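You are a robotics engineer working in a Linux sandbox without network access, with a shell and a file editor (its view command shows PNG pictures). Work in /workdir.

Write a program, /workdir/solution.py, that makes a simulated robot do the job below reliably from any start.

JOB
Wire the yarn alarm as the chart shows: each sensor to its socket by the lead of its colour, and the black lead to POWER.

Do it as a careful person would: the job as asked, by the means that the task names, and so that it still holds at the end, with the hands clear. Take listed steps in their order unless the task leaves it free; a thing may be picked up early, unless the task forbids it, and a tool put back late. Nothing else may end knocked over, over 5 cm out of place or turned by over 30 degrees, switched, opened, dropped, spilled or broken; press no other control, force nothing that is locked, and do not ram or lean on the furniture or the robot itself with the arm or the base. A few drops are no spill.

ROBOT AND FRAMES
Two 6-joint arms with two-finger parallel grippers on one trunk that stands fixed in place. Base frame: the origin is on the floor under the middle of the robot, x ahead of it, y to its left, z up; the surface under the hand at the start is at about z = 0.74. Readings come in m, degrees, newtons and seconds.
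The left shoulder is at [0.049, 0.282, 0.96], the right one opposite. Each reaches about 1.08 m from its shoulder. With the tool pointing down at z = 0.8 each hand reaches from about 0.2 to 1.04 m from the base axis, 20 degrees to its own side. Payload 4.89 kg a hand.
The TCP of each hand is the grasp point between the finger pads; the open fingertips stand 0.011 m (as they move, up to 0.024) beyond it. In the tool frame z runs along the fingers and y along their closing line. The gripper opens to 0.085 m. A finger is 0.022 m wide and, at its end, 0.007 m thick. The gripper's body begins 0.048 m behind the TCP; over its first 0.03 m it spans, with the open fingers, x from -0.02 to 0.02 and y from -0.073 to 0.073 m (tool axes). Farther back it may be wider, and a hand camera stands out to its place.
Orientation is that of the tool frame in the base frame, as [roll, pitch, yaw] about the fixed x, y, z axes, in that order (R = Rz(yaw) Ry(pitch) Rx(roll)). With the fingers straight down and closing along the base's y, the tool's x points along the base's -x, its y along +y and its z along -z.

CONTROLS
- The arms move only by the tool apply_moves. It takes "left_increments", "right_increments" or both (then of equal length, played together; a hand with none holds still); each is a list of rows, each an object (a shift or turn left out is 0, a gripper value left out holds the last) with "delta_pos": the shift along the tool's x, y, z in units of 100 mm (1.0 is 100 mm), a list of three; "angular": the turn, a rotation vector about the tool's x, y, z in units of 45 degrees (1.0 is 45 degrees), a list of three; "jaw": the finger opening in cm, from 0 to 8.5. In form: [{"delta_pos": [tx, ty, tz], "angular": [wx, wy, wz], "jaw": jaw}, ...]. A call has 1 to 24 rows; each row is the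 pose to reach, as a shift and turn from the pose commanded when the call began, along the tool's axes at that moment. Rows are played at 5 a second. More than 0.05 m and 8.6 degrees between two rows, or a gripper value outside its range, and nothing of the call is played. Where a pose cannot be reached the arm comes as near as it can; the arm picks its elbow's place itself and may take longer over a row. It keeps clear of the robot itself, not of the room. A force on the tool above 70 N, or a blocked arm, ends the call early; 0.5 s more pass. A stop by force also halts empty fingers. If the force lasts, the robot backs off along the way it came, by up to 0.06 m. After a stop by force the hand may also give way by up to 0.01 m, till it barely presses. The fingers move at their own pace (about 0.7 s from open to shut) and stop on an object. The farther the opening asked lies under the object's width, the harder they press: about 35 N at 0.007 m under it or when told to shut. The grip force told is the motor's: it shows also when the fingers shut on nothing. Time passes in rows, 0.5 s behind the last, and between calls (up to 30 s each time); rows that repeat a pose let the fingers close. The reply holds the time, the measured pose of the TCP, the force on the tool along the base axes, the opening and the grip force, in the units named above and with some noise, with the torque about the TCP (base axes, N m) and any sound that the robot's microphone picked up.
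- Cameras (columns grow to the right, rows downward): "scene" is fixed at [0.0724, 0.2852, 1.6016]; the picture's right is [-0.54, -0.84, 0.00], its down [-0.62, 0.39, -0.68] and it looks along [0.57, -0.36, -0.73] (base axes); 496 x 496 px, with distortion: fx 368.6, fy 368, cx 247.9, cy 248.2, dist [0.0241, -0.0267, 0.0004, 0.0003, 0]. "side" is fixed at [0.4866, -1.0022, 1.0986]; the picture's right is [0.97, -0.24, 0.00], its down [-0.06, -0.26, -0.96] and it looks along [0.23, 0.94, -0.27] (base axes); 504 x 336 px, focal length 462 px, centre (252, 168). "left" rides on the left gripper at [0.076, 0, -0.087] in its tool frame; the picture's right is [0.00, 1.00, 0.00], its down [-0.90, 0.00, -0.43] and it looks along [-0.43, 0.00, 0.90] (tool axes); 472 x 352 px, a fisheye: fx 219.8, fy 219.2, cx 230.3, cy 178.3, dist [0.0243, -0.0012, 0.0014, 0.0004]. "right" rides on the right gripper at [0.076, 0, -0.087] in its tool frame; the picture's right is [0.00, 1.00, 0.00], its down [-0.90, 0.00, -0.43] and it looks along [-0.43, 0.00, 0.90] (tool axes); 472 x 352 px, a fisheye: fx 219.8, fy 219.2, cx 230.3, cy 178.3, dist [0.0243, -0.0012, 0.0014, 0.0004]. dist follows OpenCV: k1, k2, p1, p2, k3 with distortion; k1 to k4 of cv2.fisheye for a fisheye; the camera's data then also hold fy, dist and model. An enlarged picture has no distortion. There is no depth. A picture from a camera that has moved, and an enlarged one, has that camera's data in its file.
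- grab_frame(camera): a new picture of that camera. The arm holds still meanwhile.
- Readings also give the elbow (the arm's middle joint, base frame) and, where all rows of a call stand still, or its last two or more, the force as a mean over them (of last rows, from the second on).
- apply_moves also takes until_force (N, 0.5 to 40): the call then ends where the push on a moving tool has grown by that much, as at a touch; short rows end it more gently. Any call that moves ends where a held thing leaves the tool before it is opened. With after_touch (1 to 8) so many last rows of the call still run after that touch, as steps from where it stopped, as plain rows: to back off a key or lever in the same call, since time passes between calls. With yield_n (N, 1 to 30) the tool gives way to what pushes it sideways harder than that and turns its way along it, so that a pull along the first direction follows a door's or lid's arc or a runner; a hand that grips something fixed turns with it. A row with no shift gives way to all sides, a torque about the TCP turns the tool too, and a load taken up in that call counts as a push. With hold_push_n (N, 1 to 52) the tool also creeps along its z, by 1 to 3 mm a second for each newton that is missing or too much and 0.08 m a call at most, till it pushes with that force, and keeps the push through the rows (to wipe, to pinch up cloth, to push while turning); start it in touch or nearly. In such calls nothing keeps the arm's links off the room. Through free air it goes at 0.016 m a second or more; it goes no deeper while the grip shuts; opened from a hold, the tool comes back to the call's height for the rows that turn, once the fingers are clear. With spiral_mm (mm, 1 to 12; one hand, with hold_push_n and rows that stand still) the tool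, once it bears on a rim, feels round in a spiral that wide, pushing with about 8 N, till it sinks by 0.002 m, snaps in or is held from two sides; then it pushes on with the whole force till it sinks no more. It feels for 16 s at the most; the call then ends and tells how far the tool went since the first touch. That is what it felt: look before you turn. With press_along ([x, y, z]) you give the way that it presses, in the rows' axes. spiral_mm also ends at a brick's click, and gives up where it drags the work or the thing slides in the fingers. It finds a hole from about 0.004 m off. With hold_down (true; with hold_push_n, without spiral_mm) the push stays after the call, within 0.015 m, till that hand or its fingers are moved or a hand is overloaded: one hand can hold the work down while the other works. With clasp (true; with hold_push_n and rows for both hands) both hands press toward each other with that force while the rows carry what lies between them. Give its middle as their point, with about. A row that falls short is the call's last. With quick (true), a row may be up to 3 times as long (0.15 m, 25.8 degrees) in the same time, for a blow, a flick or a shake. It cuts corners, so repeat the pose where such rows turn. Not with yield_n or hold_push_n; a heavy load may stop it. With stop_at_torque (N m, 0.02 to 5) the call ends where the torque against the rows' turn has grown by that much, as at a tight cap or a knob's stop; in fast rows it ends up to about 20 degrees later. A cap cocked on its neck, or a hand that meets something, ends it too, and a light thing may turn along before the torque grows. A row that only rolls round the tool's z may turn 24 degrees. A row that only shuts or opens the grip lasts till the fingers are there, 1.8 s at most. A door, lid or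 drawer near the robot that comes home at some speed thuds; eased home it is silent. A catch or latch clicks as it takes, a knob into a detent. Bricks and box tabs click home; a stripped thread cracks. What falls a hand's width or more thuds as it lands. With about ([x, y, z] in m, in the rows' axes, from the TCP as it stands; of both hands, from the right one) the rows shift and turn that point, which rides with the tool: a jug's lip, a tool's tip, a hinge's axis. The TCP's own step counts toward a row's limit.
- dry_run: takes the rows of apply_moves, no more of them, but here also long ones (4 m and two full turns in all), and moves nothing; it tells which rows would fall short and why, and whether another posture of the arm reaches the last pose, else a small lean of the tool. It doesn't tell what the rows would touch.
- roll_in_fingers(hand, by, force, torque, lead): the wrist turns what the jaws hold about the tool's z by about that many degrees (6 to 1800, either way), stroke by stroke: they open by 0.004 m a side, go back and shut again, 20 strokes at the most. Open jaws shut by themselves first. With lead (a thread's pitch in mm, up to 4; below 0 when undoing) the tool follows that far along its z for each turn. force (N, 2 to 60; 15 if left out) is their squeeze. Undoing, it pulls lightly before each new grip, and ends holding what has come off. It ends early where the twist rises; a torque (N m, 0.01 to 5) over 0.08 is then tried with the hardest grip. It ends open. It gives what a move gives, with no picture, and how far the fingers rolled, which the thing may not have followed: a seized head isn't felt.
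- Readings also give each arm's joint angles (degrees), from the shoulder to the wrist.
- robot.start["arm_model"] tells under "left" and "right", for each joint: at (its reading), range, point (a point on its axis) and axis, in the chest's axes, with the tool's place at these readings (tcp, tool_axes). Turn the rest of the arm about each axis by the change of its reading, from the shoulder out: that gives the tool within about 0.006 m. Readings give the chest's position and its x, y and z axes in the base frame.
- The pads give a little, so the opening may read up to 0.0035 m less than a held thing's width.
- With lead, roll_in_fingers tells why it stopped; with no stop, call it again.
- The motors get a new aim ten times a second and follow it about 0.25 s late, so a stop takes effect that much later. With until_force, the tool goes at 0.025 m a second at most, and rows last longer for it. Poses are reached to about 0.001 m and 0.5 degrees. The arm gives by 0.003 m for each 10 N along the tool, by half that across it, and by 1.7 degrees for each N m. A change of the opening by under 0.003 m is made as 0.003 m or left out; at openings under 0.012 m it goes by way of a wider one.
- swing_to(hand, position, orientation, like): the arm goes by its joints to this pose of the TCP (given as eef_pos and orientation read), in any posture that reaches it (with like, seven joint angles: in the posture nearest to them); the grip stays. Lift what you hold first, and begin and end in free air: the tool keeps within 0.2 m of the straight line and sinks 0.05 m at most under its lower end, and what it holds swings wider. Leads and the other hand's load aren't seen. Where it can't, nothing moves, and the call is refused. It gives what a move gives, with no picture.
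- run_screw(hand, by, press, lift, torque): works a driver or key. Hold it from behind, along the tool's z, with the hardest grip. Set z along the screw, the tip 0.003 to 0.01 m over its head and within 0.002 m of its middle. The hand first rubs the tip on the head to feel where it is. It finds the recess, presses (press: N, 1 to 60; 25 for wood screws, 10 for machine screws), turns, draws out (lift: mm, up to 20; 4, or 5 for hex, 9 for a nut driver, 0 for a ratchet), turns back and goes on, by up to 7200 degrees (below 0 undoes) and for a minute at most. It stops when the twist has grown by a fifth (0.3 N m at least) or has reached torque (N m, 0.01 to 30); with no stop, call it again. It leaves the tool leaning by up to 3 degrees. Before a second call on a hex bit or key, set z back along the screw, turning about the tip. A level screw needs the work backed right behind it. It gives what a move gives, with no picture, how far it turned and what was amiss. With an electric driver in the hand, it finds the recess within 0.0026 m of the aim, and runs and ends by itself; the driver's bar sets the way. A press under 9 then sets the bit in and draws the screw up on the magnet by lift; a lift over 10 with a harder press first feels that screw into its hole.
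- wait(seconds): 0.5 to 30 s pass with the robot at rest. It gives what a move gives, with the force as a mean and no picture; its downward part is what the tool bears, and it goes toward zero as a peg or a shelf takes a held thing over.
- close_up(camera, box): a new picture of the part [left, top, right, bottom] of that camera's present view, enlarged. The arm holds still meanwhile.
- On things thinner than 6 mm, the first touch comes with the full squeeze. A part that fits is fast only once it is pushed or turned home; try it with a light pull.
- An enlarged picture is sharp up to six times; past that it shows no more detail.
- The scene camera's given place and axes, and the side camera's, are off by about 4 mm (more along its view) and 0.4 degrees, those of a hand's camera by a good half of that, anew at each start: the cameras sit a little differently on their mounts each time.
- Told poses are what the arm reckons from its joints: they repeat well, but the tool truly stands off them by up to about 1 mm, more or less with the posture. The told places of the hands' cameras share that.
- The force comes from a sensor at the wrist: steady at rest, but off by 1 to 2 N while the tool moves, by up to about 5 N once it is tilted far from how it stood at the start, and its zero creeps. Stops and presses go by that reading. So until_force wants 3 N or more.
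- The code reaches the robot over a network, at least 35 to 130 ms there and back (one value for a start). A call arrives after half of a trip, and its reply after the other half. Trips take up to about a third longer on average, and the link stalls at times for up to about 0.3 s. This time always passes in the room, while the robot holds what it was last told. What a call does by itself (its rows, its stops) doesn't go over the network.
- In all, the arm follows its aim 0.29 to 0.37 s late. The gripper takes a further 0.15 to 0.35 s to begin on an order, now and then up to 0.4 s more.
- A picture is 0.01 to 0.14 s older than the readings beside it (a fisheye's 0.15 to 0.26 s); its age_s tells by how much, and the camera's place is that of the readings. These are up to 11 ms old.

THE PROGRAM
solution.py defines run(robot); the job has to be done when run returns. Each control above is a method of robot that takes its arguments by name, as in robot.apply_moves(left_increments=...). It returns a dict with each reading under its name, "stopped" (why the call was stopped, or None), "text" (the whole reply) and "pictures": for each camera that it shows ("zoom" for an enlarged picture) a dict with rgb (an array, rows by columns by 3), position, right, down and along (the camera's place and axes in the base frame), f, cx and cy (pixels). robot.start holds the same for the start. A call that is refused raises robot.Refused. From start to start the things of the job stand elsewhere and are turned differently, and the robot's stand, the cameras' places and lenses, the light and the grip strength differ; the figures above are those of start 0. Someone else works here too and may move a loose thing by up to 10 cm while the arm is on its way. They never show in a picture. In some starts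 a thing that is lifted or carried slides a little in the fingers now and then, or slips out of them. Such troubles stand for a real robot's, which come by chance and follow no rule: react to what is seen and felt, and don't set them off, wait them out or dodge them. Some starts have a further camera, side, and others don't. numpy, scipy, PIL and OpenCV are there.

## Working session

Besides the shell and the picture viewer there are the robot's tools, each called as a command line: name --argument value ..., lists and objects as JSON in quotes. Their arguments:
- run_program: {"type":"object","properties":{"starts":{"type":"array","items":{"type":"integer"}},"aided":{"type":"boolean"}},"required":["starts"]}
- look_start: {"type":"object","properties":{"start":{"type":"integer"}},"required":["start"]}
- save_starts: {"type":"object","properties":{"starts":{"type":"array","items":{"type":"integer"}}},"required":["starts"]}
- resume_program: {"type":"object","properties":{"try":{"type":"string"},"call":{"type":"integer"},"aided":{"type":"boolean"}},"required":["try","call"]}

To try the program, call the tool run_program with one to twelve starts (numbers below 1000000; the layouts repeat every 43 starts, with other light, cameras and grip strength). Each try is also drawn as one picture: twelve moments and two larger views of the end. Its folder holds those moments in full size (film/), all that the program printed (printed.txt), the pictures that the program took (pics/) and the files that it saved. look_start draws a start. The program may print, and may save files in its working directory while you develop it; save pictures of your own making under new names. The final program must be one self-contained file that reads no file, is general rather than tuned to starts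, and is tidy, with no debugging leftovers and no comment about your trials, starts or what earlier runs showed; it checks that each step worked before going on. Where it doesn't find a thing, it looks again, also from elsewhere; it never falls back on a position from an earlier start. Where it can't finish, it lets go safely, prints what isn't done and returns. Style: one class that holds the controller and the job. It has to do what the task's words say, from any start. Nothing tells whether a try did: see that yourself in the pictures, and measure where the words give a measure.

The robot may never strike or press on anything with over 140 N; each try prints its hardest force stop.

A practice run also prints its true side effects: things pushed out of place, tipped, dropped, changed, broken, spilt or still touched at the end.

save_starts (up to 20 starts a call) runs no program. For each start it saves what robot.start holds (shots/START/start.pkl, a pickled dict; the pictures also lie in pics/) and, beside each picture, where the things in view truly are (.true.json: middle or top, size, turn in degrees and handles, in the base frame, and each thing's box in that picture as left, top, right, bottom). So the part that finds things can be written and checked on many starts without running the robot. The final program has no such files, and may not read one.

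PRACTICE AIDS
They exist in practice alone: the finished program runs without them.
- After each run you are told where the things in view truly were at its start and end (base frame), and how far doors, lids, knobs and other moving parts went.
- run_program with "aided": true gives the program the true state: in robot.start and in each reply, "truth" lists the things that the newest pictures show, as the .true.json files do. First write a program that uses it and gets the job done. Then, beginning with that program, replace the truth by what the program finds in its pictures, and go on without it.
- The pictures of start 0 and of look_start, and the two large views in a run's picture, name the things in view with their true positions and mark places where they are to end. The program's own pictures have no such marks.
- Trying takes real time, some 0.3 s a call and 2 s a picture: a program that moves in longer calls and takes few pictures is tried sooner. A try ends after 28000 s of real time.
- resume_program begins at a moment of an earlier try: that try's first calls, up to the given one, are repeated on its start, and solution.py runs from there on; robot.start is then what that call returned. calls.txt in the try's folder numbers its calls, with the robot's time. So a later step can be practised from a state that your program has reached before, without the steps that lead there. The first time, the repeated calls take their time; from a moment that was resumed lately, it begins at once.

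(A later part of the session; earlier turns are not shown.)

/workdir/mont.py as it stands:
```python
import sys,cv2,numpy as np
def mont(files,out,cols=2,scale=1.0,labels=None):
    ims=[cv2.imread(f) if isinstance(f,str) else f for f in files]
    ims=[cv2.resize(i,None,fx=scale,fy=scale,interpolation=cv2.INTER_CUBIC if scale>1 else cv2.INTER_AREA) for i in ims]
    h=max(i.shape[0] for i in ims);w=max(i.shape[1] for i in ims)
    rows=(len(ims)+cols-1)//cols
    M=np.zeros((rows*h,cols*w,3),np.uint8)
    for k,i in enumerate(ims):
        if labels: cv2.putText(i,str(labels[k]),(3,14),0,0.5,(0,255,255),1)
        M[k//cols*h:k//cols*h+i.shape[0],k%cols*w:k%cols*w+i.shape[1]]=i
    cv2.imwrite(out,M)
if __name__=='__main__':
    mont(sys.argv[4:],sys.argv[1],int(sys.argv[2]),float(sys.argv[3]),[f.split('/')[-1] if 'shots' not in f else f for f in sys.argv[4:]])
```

run_program --starts '[0,11,30,3,8,21]' --aided true

```text
start 0: the program ran to its end; ended at 982 s after 576 calls; force stops 0; side effects: ya yellow lead a is still touched; ya yellow lead b is still touched; picture: runs/019_start0/film.png
truly, at the start (base frame, m): red lead middle [0.678, -0.447, 0.743]; red plug middle [0.628, -0.349, 0.746], turned -171.0 degrees; red plug middle [0.674, -0.337, 0.746], turned 38.0 degrees; yellow lead middle [0.772, 0.394, 0.744]; yellow plug middle [0.746, 0.288, 0.747], turned -134.0 degrees; yellow plug middle [0.795, 0.286, 0.747], turned -20.0 degrees; blue lead middle [0.611, 0.335, 0.743]; blue plug middle [0.61, 0.226, 0.746], turned -174.0 degrees; blue plug middle [0.657, 0.236, 0.746], turned 20.0 degrees; green lead middle [0.784, 0.296, 0.743]; green plug middle [0.798, 0.187, 0.746], turned 26.0 degrees; green plug middle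 [0.843, 0.203, 0.746], turned 47.0 degrees; orange lead middle [0.752, -0.344, 0.743]; orange plug middle [0.684, -0.258, 0.746], turned -161.0 degrees; orange plug middle [0.727, -0.238, 0.746], turned -174.0 degrees; power lead middle [0.842, -0.413, 0.742]
truly, at the end (base frame, m): red lead middle [0.678, -0.447, 0.743]; red plug middle [0.628, -0.349, 0.746], turned -171.0 degrees; red plug middle [0.674, -0.337, 0.746], turned 38.0 degrees; yellow lead middle [0.791, 0.128, 0.898]; yellow plug middle [0.73, 0.197, 0.912], turned 155.0 degrees; yellow plug middle [0.792, 0.019, 0.846], turned 52.0 degrees; blue lead middle [0.611, 0.335, 0.743]; blue plug middle [0.61, 0.226, 0.746], turned -174.0 degrees; blue plug middle [0.657, 0.236, 0.746], turned 20.0 degrees; green lead middle [0.783, 0.296, 0.743]; green plug middle [0.797, 0.188, 0.747], turned 43.0 degrees; green plug middle [0.843, 0.203, 0.746], turned -168.0 degrees; orange lead middle [0.752, -0.344, 0.743]; orange plug middle [0.684, -0.258, 0.746], turned -161.0 degrees; orange plug middle [0.727, -0.238, 0.746], turned -174.0 degrees; power lead middle [0.842, -0.413, 0.742]
yellow lead: the yellow plug does not find its sensor
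yellow lead: the yellow plug does not find its sensor
yellow lead: the yellow plug does not find its sensor
seated 0

start 11: the program ran to its end; ended at 755 s after 449 calls; force stops 0; side effects: ya yellow lead a is still touched; ya yellow lead b is still touched; picture: runs/019_start11/film.png
truly, at the start (base frame, m): red lead middle [0.66, -0.321, 0.743]; red plug middle [0.623, -0.222, 0.746], turned 41.0 degrees; red plug middle [0.669, -0.209, 0.746], turned 107.0 degrees; yellow lead middle [0.842, 0.288, 0.743]; yellow plug middle [0.829, 0.18, 0.746], turned 173.0 degrees; yellow plug middle [0.877, 0.185, 0.746], turned 179.0 degrees; blue lead middle [0.647, 0.385, 0.743]; blue plug middle [0.614, 0.281, 0.746], turned 168.0 degrees; blue plug middle [0.662, 0.277, 0.746], turned 3.0 degrees; green lead middle [0.786, 0.392, 0.743]; green plug middle [0.734, 0.295, 0.746], turned -12.0 degrees; green plug middle [0.78, 0.282, 0.746], turned 147.0 degrees; orange lead middle [0.681, -0.383, 0.744]; orange plug middle [0.658, -0.275, 0.746], turned -180.0 degrees; orange plug middle [0.706, -0.277, 0.746], turned 178.0 degrees; power lead middle [0.86, -0.379, 0.742]
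truly, at the end (base frame, m): red lead middle [0.66, -0.321, 0.743]; red plug middle [0.623, -0.222, 0.746], turned 41.0 degrees; red plug middle [0.669, -0.209, 0.746], turned 107.0 degrees; yellow lead middle [0.802, 0.156, 0.947]; yellow plug middle [0.788, 0.07, 0.846], turned 75.0 degrees; yellow plug middle [0.729, 0.25, 0.911], turned 142.0 degrees; blue lead middle [0.647, 0.385, 0.743]; blue plug middle [0.614, 0.281, 0.746], turned 168.0 degrees; blue plug middle [0.662, 0.277, 0.746], turned 3.0 degrees; green lead middle [0.786, 0.392, 0.743]; green plug middle [0.734, 0.295, 0.746], turned -12.0 degrees; green plug middle [0.78, 0.282, 0.746], turned 147.0 degrees; orange lead middle [0.681, -0.383, 0.744]; orange plug middle [0.658, -0.275, 0.746], turned -180.0 degrees; orange plug middle [0.706, -0.277, 0.746], turned 178.0 degrees; power lead middle [0.86, -0.379, 0.742]
yellow lead: the yellow plug does not find its sensor
yellow lead: the other yellow plug does not hang straight
yellow lead: the yellow plug does not find its sensor
seated 0

start 30: the program ran to its end; ended at 723 s after 417 calls; force stops 0; side effects: ya green lead b is still touched; picture: runs/019_start30/film.png
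truly, at the start (base frame, m): red lead middle [0.754, -0.256, 0.743]; red plug middle [0.729, -0.149, 0.746], turned 176.0 degrees; red plug middle [0.777, -0.149, 0.746], turned 21.0 degrees; yellow lead middle [1.032, 0.36, 0.743]; yellow plug middle [0.952, 0.284, 0.746], turned 133.0 degrees; yellow plug middle [0.992, 0.257, 0.746], turned 139.0 degrees; blue lead middle [0.731, 0.457, 0.743]; blue plug middle [0.721, 0.348, 0.746], turned 179.0 degrees; blue plug middle [0.768, 0.354, 0.746], turned 15.0 degrees; green lead middle [0.843, 0.506, 0.743]; green plug middle [0.845, 0.396, 0.746], turned 18.0 degrees; green plug middle [0.891, 0.408, 0.746], turned 174.0 degrees; orange lead middle [0.831, -0.314, 0.743]; orange plug middle [0.825, -0.205, 0.746], turned 164.0 degrees; orange plug middle [0.872, -0.212, 0.746], turned 151.0 degrees; power lead middle [0.925, -0.248, 0.742]
truly, at the end (base frame, m): red lead middle [0.754, -0.256, 0.743]; red plug middle [0.729, -0.149, 0.746], turned 176.0 degrees; red plug middle [0.777, -0.149, 0.746], turned 21.0 degrees; yellow lead middle [0.86, 0.233, 0.836]; yellow plug middle [0.779, 0.21, 0.791], turned 112.0 degrees; yellow plug middle [0.891, 0.168, 0.801], turned 95.0 degrees; blue lead middle [0.731, 0.457, 0.743]; blue plug middle [0.721, 0.348, 0.746], turned 179.0 degrees; blue plug middle [0.768, 0.354, 0.746], turned 15.0 degrees; green lead middle [0.824, -0.142, 1.095]; green plug middle [0.826, -0.174, 0.909], turned 163.0 degrees; green plug middle [0.808, -0.095, 1.247], turned 8.0 degrees; orange lead middle [0.831, -0.314, 0.743]; orange plug middle [0.825, -0.205, 0.746], turned 164.0 degrees; orange plug middle [0.872, -0.212, 0.746], turned 151.0 degrees; power lead middle [0.925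, -0.248, 0.742]
green lead: the green plug does not find its sensor
green lead: the other green plug does not hang free
green lead: the other green plug does not hang straight
seated 2

start 3: the program ran to its end; ended at 728 s after 412 calls; force stops 0; side effects: ya yellow lead a is still touched; ya yellow lead b is still touched; picture: runs/019_start3/film.png
truly, at the start (base frame, m): red lead middle [0.687, -0.417, 0.743]; red plug middle [0.638, -0.32, 0.746], turned -171.0 degrees; red plug middle [0.685, -0.31, 0.746], turned 27.0 degrees; yellow lead middle [0.811, 0.207, 0.743]; yellow plug middle [0.822, 0.098, 0.746], turned -175.0 degrees; yellow plug middle [0.867, 0.113, 0.746], turned -169.0 degrees; blue lead middle [0.682, 0.218, 0.743]; blue plug middle [0.628, 0.124, 0.746], turned 8.0 degrees; blue plug middle [0.674, 0.107, 0.746], turned 3.0 degrees; green lead middle [0.707, 0.299, 0.744]; green plug middle [0.686, 0.19, 0.746], turned -4.0 degrees; green plug middle [0.737, 0.194, 0.746], turned 5.0 degrees; orange lead middle [0.712, -0.509, 0.743]; orange plug middle [0.704, -0.4, 0.746], turned 166.0 degrees; orange plug middle [0.751, -0.407, 0.746], turned 150.0 degrees; power lead middle [0.84, -0.473, 0.742]
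truly, at the end (base frame, m): red lead middle [0.687, -0.417, 0.743]; red plug middle [0.638, -0.32, 0.746], turned -171.0 degrees; red plug middle [0.685, -0.31, 0.746], turned 27.0 degrees; yellow lead middle [0.804, 0.052, 0.949]; yellow plug middle [0.793, -0.031, 0.846], turned 69.0 degrees; yellow plug middle [0.73, 0.147, 0.912], turned 155.0 degrees; blue lead middle [0.682, 0.218, 0.743]; blue plug middle [0.628, 0.124, 0.746], turned 8.0 degrees; blue plug middle [0.674, 0.107, 0.746], turned 3.0 degrees; green lead middle [0.707, 0.299, 0.744]; green plug middle [0.686, 0.19, 0.746], turned -4.0 degrees; green plug middle [0.737, 0.194, 0.746], turned 5.0 degrees; orange lead middle [0.712, -0.509, 0.743]; orange plug middle [0.704, -0.4, 0.746], turned 166.0 degrees; orange plug middle [0.751, -0.407, 0.746], turned 150.0 degrees; power lead middle [0.84, -0.473, 0.742]
yellow lead: the yellow plug does not find its sensor
yellow lead: the other yellow plug does not hang straight
yellow lead: the yellow plug does not find its sensor
seated 0

start 8: the program ran to its end; ended at 795 s after 463 calls; force stops 0; side effects: ya yellow lead b is still touched; picture: runs/019_start8/film.png
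truly, at the start (base frame, m): red lead middle [0.754, -0.361, 0.743]; red plug middle [0.727, -0.255, 0.746], turned 177.0 degrees; red plug middle [0.774, -0.254, 0.746], turned 25.0 degrees; yellow lead middle [0.906, 0.28, 0.743]; yellow plug middle [0.936, 0.176, 0.746], turned 153.0 degrees; yellow plug middle [0.979, 0.198, 0.746], turned -174.0 degrees; blue lead middle [0.783, 0.313, 0.743]; blue plug middle [0.739, 0.212, 0.746], turned 161.0 degrees; blue plug middle [0.787, 0.205, 0.746], turned -2.0 degrees; green lead middle [0.878, 0.361, 0.744]; green plug middle [0.84, 0.261, 0.746], turned 171.0 degrees; green plug middle [0.873, 0.252, 0.746], turned 170.0 degrees; orange lead middle [0.892, -0.43, 0.743]; orange plug middle [0.831, -0.339, 0.746], turned -166.0 degrees; orange plug middle [0.876, -0.321, 0.746], turned -179.0 degrees; power lead middle [0.949, -0.408, 0.744]
truly, at the end (base frame, m): red lead middle [0.754, -0.361, 0.743]; red plug middle [0.727, -0.255, 0.746], turned 177.0 degrees; red plug middle [0.774, -0.254, 0.746], turned 25.0 degrees; yellow lead middle [0.786, 0.188, 1.1]; yellow plug middle [0.792, 0.193, 0.915], turned -77.0 degrees; yellow plug middle [0.809, 0.146, 1.245], turned 179.0 degrees; blue lead middle [0.783, 0.313, 0.743]; blue plug middle [0.739, 0.212, 0.746], turned 161.0 degrees; blue plug middle [0.787, 0.205, 0.746], turned -2.0 degrees; green lead middle [0.876, 0.361, 0.743]; green plug middle [0.841, 0.261, 0.746], turned 2.0 degrees; green plug middle [0.873, 0.252, 0.747], turned 122.0 degrees; orange lead middle [0.892, -0.43, 0.743]; orange plug middle [0.831, -0.339, 0.746], turned -166.0 degrees; orange plug middle [0.876, -0.321, 0.746], turned -179.0 degrees; power lead middle [0.949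, -0.408, 0.744]
yellow lead: the yellow plug does not find its sensor
yellow lead: the yellow plug does not find its socket
yellow lead: the other yellow plug does not hang straight
seated 0

start 21: the program ran to its end; ended at 1342 s after 731 calls; force stops 0; side effects: ya blue lead b is still touched; picture: runs/019_start21/film.png
truly, at the start (base frame, m): red lead middle [0.75, -0.326, 0.743]; red plug middle [0.68, -0.242, 0.746], turned -158.0 degrees; red plug middle [0.723, -0.22, 0.746], turned 50.0 degrees; yellow lead middle [0.834, 0.309, 0.744]; yellow plug middle [0.866, 0.206, 0.746], turned -149.0 degrees; yellow plug middle [0.908, 0.227, 0.746], turned -151.0 degrees; blue lead middle [0.696, 0.311, 0.743]; blue plug middle [0.664, 0.207, 0.746], turned 163.0 degrees; blue plug middle [0.712, 0.203, 0.746], turned 8.0 degrees; green lead middle [0.762, 0.368, 0.743]; green plug middle [0.745, 0.259, 0.746], turned 17.0 degrees; green plug middle [0.793, 0.264, 0.747], turned -81.0 degrees; orange lead middle [0.918, -0.252, 0.743]; orange plug middle [0.908, -0.143, 0.746], turned 166.0 degrees; orange plug middle [0.955, -0.149, 0.746], turned 157.0 degrees; power lead middle [0.891, -0.357, 0.743]
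truly, at the end (base frame, m): red lead middle [0.75, -0.326, 0.743]; red plug middle [0.68, -0.242, 0.746], turned -158.0 degrees; red plug middle [0.723, -0.22, 0.746], turned 50.0 degrees; yellow lead middle [0.795, 0.079, 0.897]; yellow plug middle [0.841, 0.068, 0.801], turned 69.0 degrees; yellow plug middle [0.729, 0.11, 0.791], turned 166.0 degrees; blue lead middle [0.78, 0.041, 0.846]; blue plug middle [0.841, 0.0, 0.801], turned -168.0 degrees; blue plug middle [0.726, -0.022, 0.836], turned 54.0 degrees; green lead middle [0.804, -0.099, 0.818]; green plug middle [0.841, -0.068, 0.801], turned 167.0 degrees; green plug middle [0.729, -0.066, 0.791], turned 52.0 degrees; orange lead middle [0.918, -0.252, 0.743]; orange plug middle [0.908, -0.143, 0.746], turned 166.0 degrees; orange plug middle [0.955, -0.149, 0.746], turned 157.0 degrees; power lead middle [0.891, -0.357, 0.743]
blue lead: the blue plug does not find its sensor
blue lead: the hanging blue plug does not keep still
blue lead: the blue plug does not find its socket
seated 5
```

```bash
cd /workdir; grep -h PECKS runs/019_start*/log.txt | cut -c1-330; head -c 2500 runs/019_start0/log.txt | tail -c 1500
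```

```text
   PECKS 31 ('yellow', 'sensor') right [[-0.2, 0.5, -0.6], [0.2, 0.6, -0.6], [1.5, -0.5, 0.3], [-1.0, 0.5, -4.0], [-0.3, -0.1, -0.9], [-1.0, 0.4, -3.7], [-2.2, -0.1, -0.8], [2.1, 1.6, 0.4], [3.2, -0.4, 0.3], [1.8, 0.8, 0.5], [0.0, -0.4, -0.3], [-1.3, 0.1, -4.1], [-3.6, -0.9, 0.3], [-1.3, 0.1, -4.1], [-0.7, -1.9, 0.4], [-3.8, 0.5
   PECKS 31 ('yellow', 'sensor') right [[0.4, 0.5, 1.2], [-0.8, 0.8, 0.9], [-0.7, -0.9, 1.0], [1.6, -0.1, 1.0], [-2.8, 0.5, -2.9], [-2.4, 0.5, -3.3], [1.5, -0.2, 0.7], [-2.0, -0.5, -0.3], [0.3, 0.1, 0.9], [2.7, 0.8, 0.9], [4.1, -0.2, 0.8], [0.8, -1.5, 0.9], [-1.8, 0.5, -3.8], [3.0, -1.1, 0.9], [1.4, 1.3, 0.8], [-3.2, -1.1, 0.8],
   PECKS 31 ('yellow', 'sensor') right [[-0.5, 0.7, -4.0], [1.2, 0.0, 0.4], [-0.7, 0.4, -3.4], [-0.7, 0.5, -4.0], [-1.5, -0.4, -0.4], [0.4, -1.2, 0.1], [2.4, -0.3, 0.4], [-1.5, 0.5, -0.8], [-3.3, 0.3, 0.3], [0.3, 0.5, -0.5], [2.0, 2.1, 0.3], [2.6, -0.1, 0.2], [-1.8, -0.1, -0.5], [-0.6, 0.4, -3.9], [-0.5, -1.6, 0.2], [2.0, 1.1, 0
   PECKS 31 ('yellow', 'sensor') right [[0.2, 0.0, -4.4], [-0.6, 0.2, -3.7], [1.6, 0.1, 0.0], [-1.3, 0.4, -3.9], [-2.1, 0.4, -3.8], [2.9, -0.8, -0.3], [-1.3, -0.6, -0.7], [1.0, 0.1, -0.1], [0.4, -1.4, -0.1], [-2.5, 0.2, -3.7], [2.3, 0.3, -0.4], [0.3, 0.9, -0.2], [-2.7, 0.3, -3.6], [3.7, 0.3, -0.5], [-3.3, 0.2, -3.3], [1.4, -0.8,
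   PECKS 31 ('yellow', 'sensor') right [[-0.1, -0.2, -4.2], [1.0, 0.2, -0.6], [-2.1, 0.6, 0.0], [-0.4, 0.1, -4.1], [0.8, -0.2, -1.1], [2.9, -0.2, 0.3], [-0.3, -0.1, -3.6], [-2.7, -0.8, 0.3], [-0.5, -0.1, -3.9], [0.8, 0.4, -1.1], [-0.5, -0.1, -3.7], [0.2, -0.6, -1.1], [1.7, 0.9, 0.0], [2.6, -0.6, 0.2], [-0.6, 0.0, -4.3], [-2.4, -
   PECKS 1 ('yellow', 'sensor') right [] -> [ 0.2 -0.2 -4.8]
   PECKS 4 ('yellow', 'socket') left [[0.6, 0.2, -1.6], [-1.7, 0.2, -1.3], [0.4, -0.6, -1.2]] -> [ 2.  -0.2 -4.7]
   PECKS 1 ('green', 'sensor') left [] -> [ 0.5 -0.2 -4.5]
   PECKS 23 ('green', 'socket') right [[0.9, -0.9, -3.6], [-1.2, 1.1, 0.3], [0.7, -0.6, -4.2], [-0.1, -0.2, -0.7], [-0.8, -0.5, -0.6], [2.5, 1.0, 0.3], [1.0, -0.1, -0.5], [-2.7, -0.3, 0.4], [2.3, -0.7, 0.3], [0.5, 1.4, 0.4], [-0.5, -0.3, -0.6], [-1.2, 1.1, 0.7], [4.0, -0.6, 0.6], [-2.1, 0.5, 0.5], [-4.0, 0.2, 0.3], [-1.3, -0.9, 
   PECKS 31 ('blue', 'sensor') left [[0.3, -0.1, -4.0], [-0.2, 0.2, -4.0], [-1.3, 0.4, -4.0], [1.9, -0.8, 0.2], [2.0, 0.3, 0.2], [-1.7, 0.2, -4.2], [-1.8, -0.8, -0.9], [-2.4, 0.2, -3.7], [0.3, 1.3, -0.0], [0.1, -1.0, 0.1], [3.5, -0.2, 0.1], [-3.3, 0.2, -3.7], [1.9, 0.8, -0.3], [1.6, 0.4, -0.2], [-0.9, 1.1, -0.1], [-3.7, 0.1, -3.
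   PECKS 5 ('blue', 'sensor') left [[-0.8, -0.4, -4.4], [0.4, -0.0, -1.1], [0.5, -0.4, -0.8], [2.0, -0.4, -0.2]] -> [-1.2 -0.3 -4.6]
   PECKS 31 ('blue', 'socket') right [[0.3, -0.2, -1.2], [-1.6, 0.6, -0.4], [1.6, -0.8, -3.9], [-0.6, 0.1, -0.4], [1.6, -0.6, -3.2], [1.2, 0.2, -1.3], [-1.2, -0.3, -0.3], [-2.6, -0.8, -0.3], [2.0, 0.2, -1.2], [1.3, 0.5, -1.0], [3.2, -0.0, -0.5], [-2.1, 0.8, -0.2], [-0.3, 1.5, -0.2], [1.1, -0.7, -4.2], [-3.7, -0.0, -0.3], [0.1, -
   PECKS 31 ('yellow', 'sensor') right [[-0.2, -0.0, -0.5], [0.9, -0.3, 0.3], [-0.9, 0.1, -4.0], [2.6, 0.5, 0.4], [-1.2, 0.2, -3.9], [-2.8, -0.4, -0.5], [1.3, 0.9, 0.5], [2.2, -0.9, 0.3], [-1.0, -1.1, -0.6], [-2.4, 0.8, -0.7], [1.0, 0.8, 0.3], [1.0, -1.2, 0.4], [-1.5, 0.2, -3.6], [4.6, 0.3, 0.3], [-0.0, 1.4, 0.2], [-4.4, -0.1, 0
   PECKS 31 ('yellow', 'sensor') right [[0.4, -0.1, -4.4], [-0.8, 0.1, -0.8], [1.5, -0.2, -0.9], [-0.7, -0.1, -0.8], [-0.1, -0.0, -2.7], [-0.9, -0.0, -4.1], [-3.6, 0.6, 0.1], [-1.7, 0.1, -3.9], [1.8, 0.2, 0.1], [2.8, -0.2, -0.1], [-1.6, -0.2, -3.6], [-0.3, 0.8, -0.8], [-2.6, -0.7, -0.7], [1.1, -0.8, -0.0], [1.4, 1.7, -0.0], [-0.
   PECKS 11 ('yellow', 'sensor') right [[-0.4, 0.2, -4.4], [-0.2, 0.4, -4.0], [1.0, 0.3, -1.2], [-1.3, 0.1, -1.1], [1.7, -0.8, -0.2], [-0.8, 0.2, -4.0], [-3.5, -0.3, -0.1], [2.6, 1.1, -0.2], [-0.7, 0.3, -4.4], [1.3, -1.9, -0.3]] -> [-0.9 -0.  -4.9]
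   PECKS 1 ('yellow', 'socket') left [] -> [ 0.2 -0.2 -4.9]
   PECKS 31 ('green', 'sensor') left [[0.7, 0.3, -4.2], [-1.0, 0.2, -4.4], [1.5, -0.4, -0.0], [-0.0, 0.0, -4.4], [-1.8, -0.3, -3.7], [2.6, -0.0, -0.0], [-2.5, -0.1, -4.1], [-1.2, -0.2, -1.3], [0.3, -1.3, -0.2], [1.6, 0.4, -0.1], [0.1, 2.0, -0.1], [-2.0, 0.0, -4.1], [-2.9, 0.2, -3.7], [3.5, 0.1, -0.4], [-0.5, 1.3, -0.3], [-1.5, -
   PECKS 31 ('yellow', 'sensor') right [[-0.7, -0.3, -4.4], [0.5, 0.4, -1.1], [2.1, -0.2, -0.2], [-0.8, 0.1, -4.0], [-1.5, -0.2, -3.6], [1.0, -0.7, -0.3], [-2.3, 0.1, -3.7], [1.8, 1.4, -0.2], [3.7, -0.3, -0.4], [-0.3, 0.9, -0.4], [-2.2, -0.0, -3.7], [0.3, -1.6, -0.2], [-2.8, -0.1, -3.5], [2.5, 0.8, -0.6], [-2.9, -0.2, -3.9], [-1
   PECKS 1 ('yellow', 'sensor') right [] -> [-1.3  0.4 -6.7]
   PECKS 31 ('yellow', 'socket') left [[0.2, 0.3, -3.8], [-0.7, -0.3, -0.5], [1.3, -0.2, -0.2], [-1.3, 0.2, -0.3], [2.7, 0.6, 0.7], [-1.3, 0.2, -0.5], [-1.7, 0.2, -0.2], [-1.5, 0.3, -3.5], [-3.1, -0.0, -0.7], [0.4, -1.1, 0.6], [2.7, -1.1, 0.5], [1.3, 1.4, 0.6], [-2.1, -0.8, -0.5], [-0.2, 2.0, 0.3], [4.4, 0.3, 0.3], [2.1, -0.2, 0
0.275  0.7851] [-0.0271 -0.9995 -0.0183]
   #47 grip left [ 3.3  0.4 37. ] ang 33.5 ok 0.0127 est-true(tool) [-0.   0.4  1.2] tilt 88 est 1.0
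#47 t=89 take_other_end left yellow
      fit 2 moved [-0.2  4.2  0.4] turn 10.8 shown 0.96 [0.7411 0.2109 0.8915] [-0.0635 -0.089  -0.994 ]
      fit 2 moved [-0.   0.2 -0.3] turn 3.3 shown 1.00 [0.7411 0.2111 0.8912] [-0.0245 -0.0477 -0.9986]
      fit 1 moved [ 0.1  0.  -0.2] turn 0.3 shown 1.00 [0.7409 0.2115 0.891 ] [-0.0355 -0.031  -0.9989]
   #63 grip right [11.1 -0.1 31.3] ang 42.5 ok 0.0127 est-true(tool) [ 0.5  0.4 -0.4] tilt 1 est 87.3
#63 t=120 plug_in_next yellow
      fit 1 moved [ 0.1 -0.4  0.2] turn 0.1 shown 1.00 [0.7921 0.0162 0.8199] [ 0.0058 -0.002  -1.    ]
   #69 grip right [11.  -0.5 31.2] ang 42.5 ok 0.0127 est-true(tool) [ 0.8  0.4 -0.5] tilt 2 est 89.7
#69 t=133 feel_into right ('yellow', 'sensor') 10.0
   SHORT #113 right [ 0.  -0.1 -4.5]
   SHORT #118 right [ 0.  -0.1 -4.2]
   SHORT #123 right [-0.1 -0.1 -4.4]
   SHORT #140 right [ 0.1  0.  -4.2]
   SHORT #152 right [ 0.2 -0.2 -4.4]
   SHORT #165 right [-0.1  0.  -4.4]
   SHORT #182 right [ 0.   0.  -4.4]
   SHORT #192 right [-0.1  0.  -4.3]
   PECKS 31 ('yellow', 'sensor') right [[-0.2, 0.5, -0.6], [0.2, 0.6, -0.6], [1.5, -0.5, 0.3], [-1.0, 0.5, -4.0], [-0.3, -0.1, -0.9], [-1.0, 0.4, -3.7], [-2.2, -0.1, -0.8], [2.1, 1.6, 0.4], [3.2, -0.4, 0.3], [1.8, 0.8, 0.5], [0.0, -0.4, -0.3], [-1.3, 0.1, -4.1], [-3.6, -0.9, 0.3], [-1.3, 0.1, -4.1], [-0.7, -1.9, 0.4], [-3
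```

```bash
cd /workdir && for s in 11 30 3 8 21; do echo == $s; grep -B3 -A4 -E "hang (straight|free)|keep still" runs/019_start$s/log.txt | grep -v -E "SHORT|PECKS" | cut -c1-130; done; grep -h -E "push|standing|press" runs/019_start*/log.txt | cut -c1-100; grep -h "^end" runs/019_start*/log.txt | cut -c1-30,150-330
```

```text
== 11
#243 t=413 take_other_end left yellow
   #248 right None |  | thud [0.6481, 0.1062, 1.0932] F [-1.1, 0.2, -1.4] 0.0851
      fit 2 moved [-7.3 -5.9  6. ] turn 15.3 shown 0.36 [0.7386 0.2483 0.8952] [ 0.1067  0.2603 -0.9596]
!! yellow lead: the other yellow plug does not hang straight
#257 t=441 take_other_end left yellow
      fit 2 moved [-7.9 -6.5  8.1] turn 15.5 shown 1.00 [0.745  0.2525 0.8931] [ 0.1185  0.2483 -0.9614]
      fit 2 moved [-1.  -1.   0.4] turn 3.3 shown 1.00 [0.744  0.2515 0.8934] [ 0.16    0.2855 -0.9449]
      fit 1 moved [-0.6  0.6  0.3] turn 0.3 shown 1.00 [0.7434 0.2522 0.8938] [ 0.1642  0.2874 -0.9436]
== 30
!! green lead: the green plug does not find its sensor
#398 t=685 take_other_end right green
!! green lead: the other green plug does not hang free
#410 t=712 take_other_end right green
      fit 2 moved [0. 0. 0.] turn 0.0 shown 0.00 [ 4.0626 -3.0715 -0.5574] [ 0.1228  0.1228 -0.9848]
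!! green lead: the other green plug does not hang straight
LOOKUP dev stop
end 417 722.7 [('yellow', 'sensor'), ('yellow', 'socket')] 1099 {'apply_moves': 983, 'grab_frame': 10, 'close_up': 70, 'setbacks':
== 3
#216 t=387 take_other_end left yellow
   #221 right None |  | thud [0.6464, 0.007, 1.0925] F [0.6, -2.0, -2.9] 0.0853
      fit 2 moved [-10.3 -10.3   9.2] turn 15.9 shown 0.39 [0.7376 0.147  0.8939] [ 0.135   0.2291 -0.964 ]
!! yellow lead: the other yellow plug does not hang straight
#230 t=416 take_other_end left yellow
      fit 2 moved [ 1.1 -2.1  4.1] turn 17.1 shown 1.00 [0.7418 0.1499 0.8924] [ 0.1552  0.2391 -0.9585]
      fit 2 moved [ 0.5  0.1 -0.1] turn 1.7 shown 1.00 [0.7422 0.1501 0.8923] [ 0.1792  0.2533 -0.9507]
      fit 1 moved [-0.  0.  0.] turn 0.1 shown 1.00 [0.7424 0.1499 0.8923] [ 0.1778  0.2555 -0.9503]
== 8
   #455 grip left [11.5  0.1 34. ] ang 34.9 ok 0.0127 est-true(tool) [-0.8  1.1  1.5] tilt 1 est 89.7
#455 t=778 take_other_end left yellow
      fit 2 moved [12.3 10.5 -3.3] turn 14.4 shown 1.00 [0.7924 0.1992 0.9042] [-0.0807  0.4333 -0.8976]
!! yellow lead: the other yellow plug does not hang straight
LOOKUP dev stop
end 463 794.5 [] 1095 {'apply_moves': 1003, 'grab_frame': 7, 'close_up': 57, 'setbacks': 3} cpu 30
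== 21
#497 t=920 take_other_end right blue
      fit 2 moved [ 6.9 -5.9  2.5] turn 22.5 shown 0.79 [ 0.7983 -0.2727  0.8986] [ 0.2907 -0.2653 -0.9193]
      fit 2 moved [0. 0. 0.] turn 0.0 shown 0.00 [ 0.7983 -0.2727  0.8986] [ 0.2907 -0.2653 -0.9193]
!! blue lead: the hanging blue plug does not keep still
#515 t=957 take_other_end right blue
      fit 2 moved [ 6.9 -5.5  0.9] turn 18.2 shown 1.00 [ 0.8015 -0.2365  0.9026] [ 0.2694 -0.1695 -0.948 ]
      fit 2 moved [0.2 0.2 0.2] turn 3.0 shown 1.00 [ 0.8017 -0.2363  0.9028] [ 0.3079 -0.2003 -0.9301]
      fit 1 moved [-0.1  0.1  0.1] turn 0.4 shown 1.00 [ 0.8018 -0.236   0.903 ] [ 0.3025 -0.1983 -0.9323]
#79 t=158 push_home right ('yellow', 'sensor') 10.0
   push True front h 49.9
   standing 0.3
#112 t=221 push_home left ('yellow', 'socket') -10.0
   push True front h 38.9
   standing 0.3
#164 t=321 push_home left ('green', 'sensor') -10.0
   push True front h 49.8
   standing -0.1
#287 t=542 push_home right ('green', 'socket') 10.0
   push True front h 40.3
   standing 1.0
#566 t=1049 push_home left ('blue', 'sensor') -10.0
   push True front h 49.3
   standing 0.0
#159 t=286 push_home right ('yellow', 'sensor') 10.0
   push True front h 49.1
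   standing 0.4
#177 t=319 push_home left ('yellow', 'socket') -10.0
   push True front h 39.2
   standing -0.4
#279 t=484 push_home right ('yellow', 'sensor') 10.0
   push True front h 49.9
   standing 0.3
   standing 0.9
end 576 982.4 [] 1483 {'apply_
end 449 754.5 [] 1123 {'apply_
end 731 1341.6 [('blue', 'sens'grab_frame': 13, 'close_up': 99, 'setbacks': 3} cpu 45
end 412 727.6 [] 1058 {'apply_
end 417 722.7 [('yellow', 'sen
end 463 794.5 [] 1095 {'apply_
```

```bash
cd /workdir && python3 mont.py v/a.png 3 .8 $(ls runs/019_start30/pics/*.png | tail -4) runs/019_start21/film/11* runs/019_start21/film/09*
```

```text
(no output)
```

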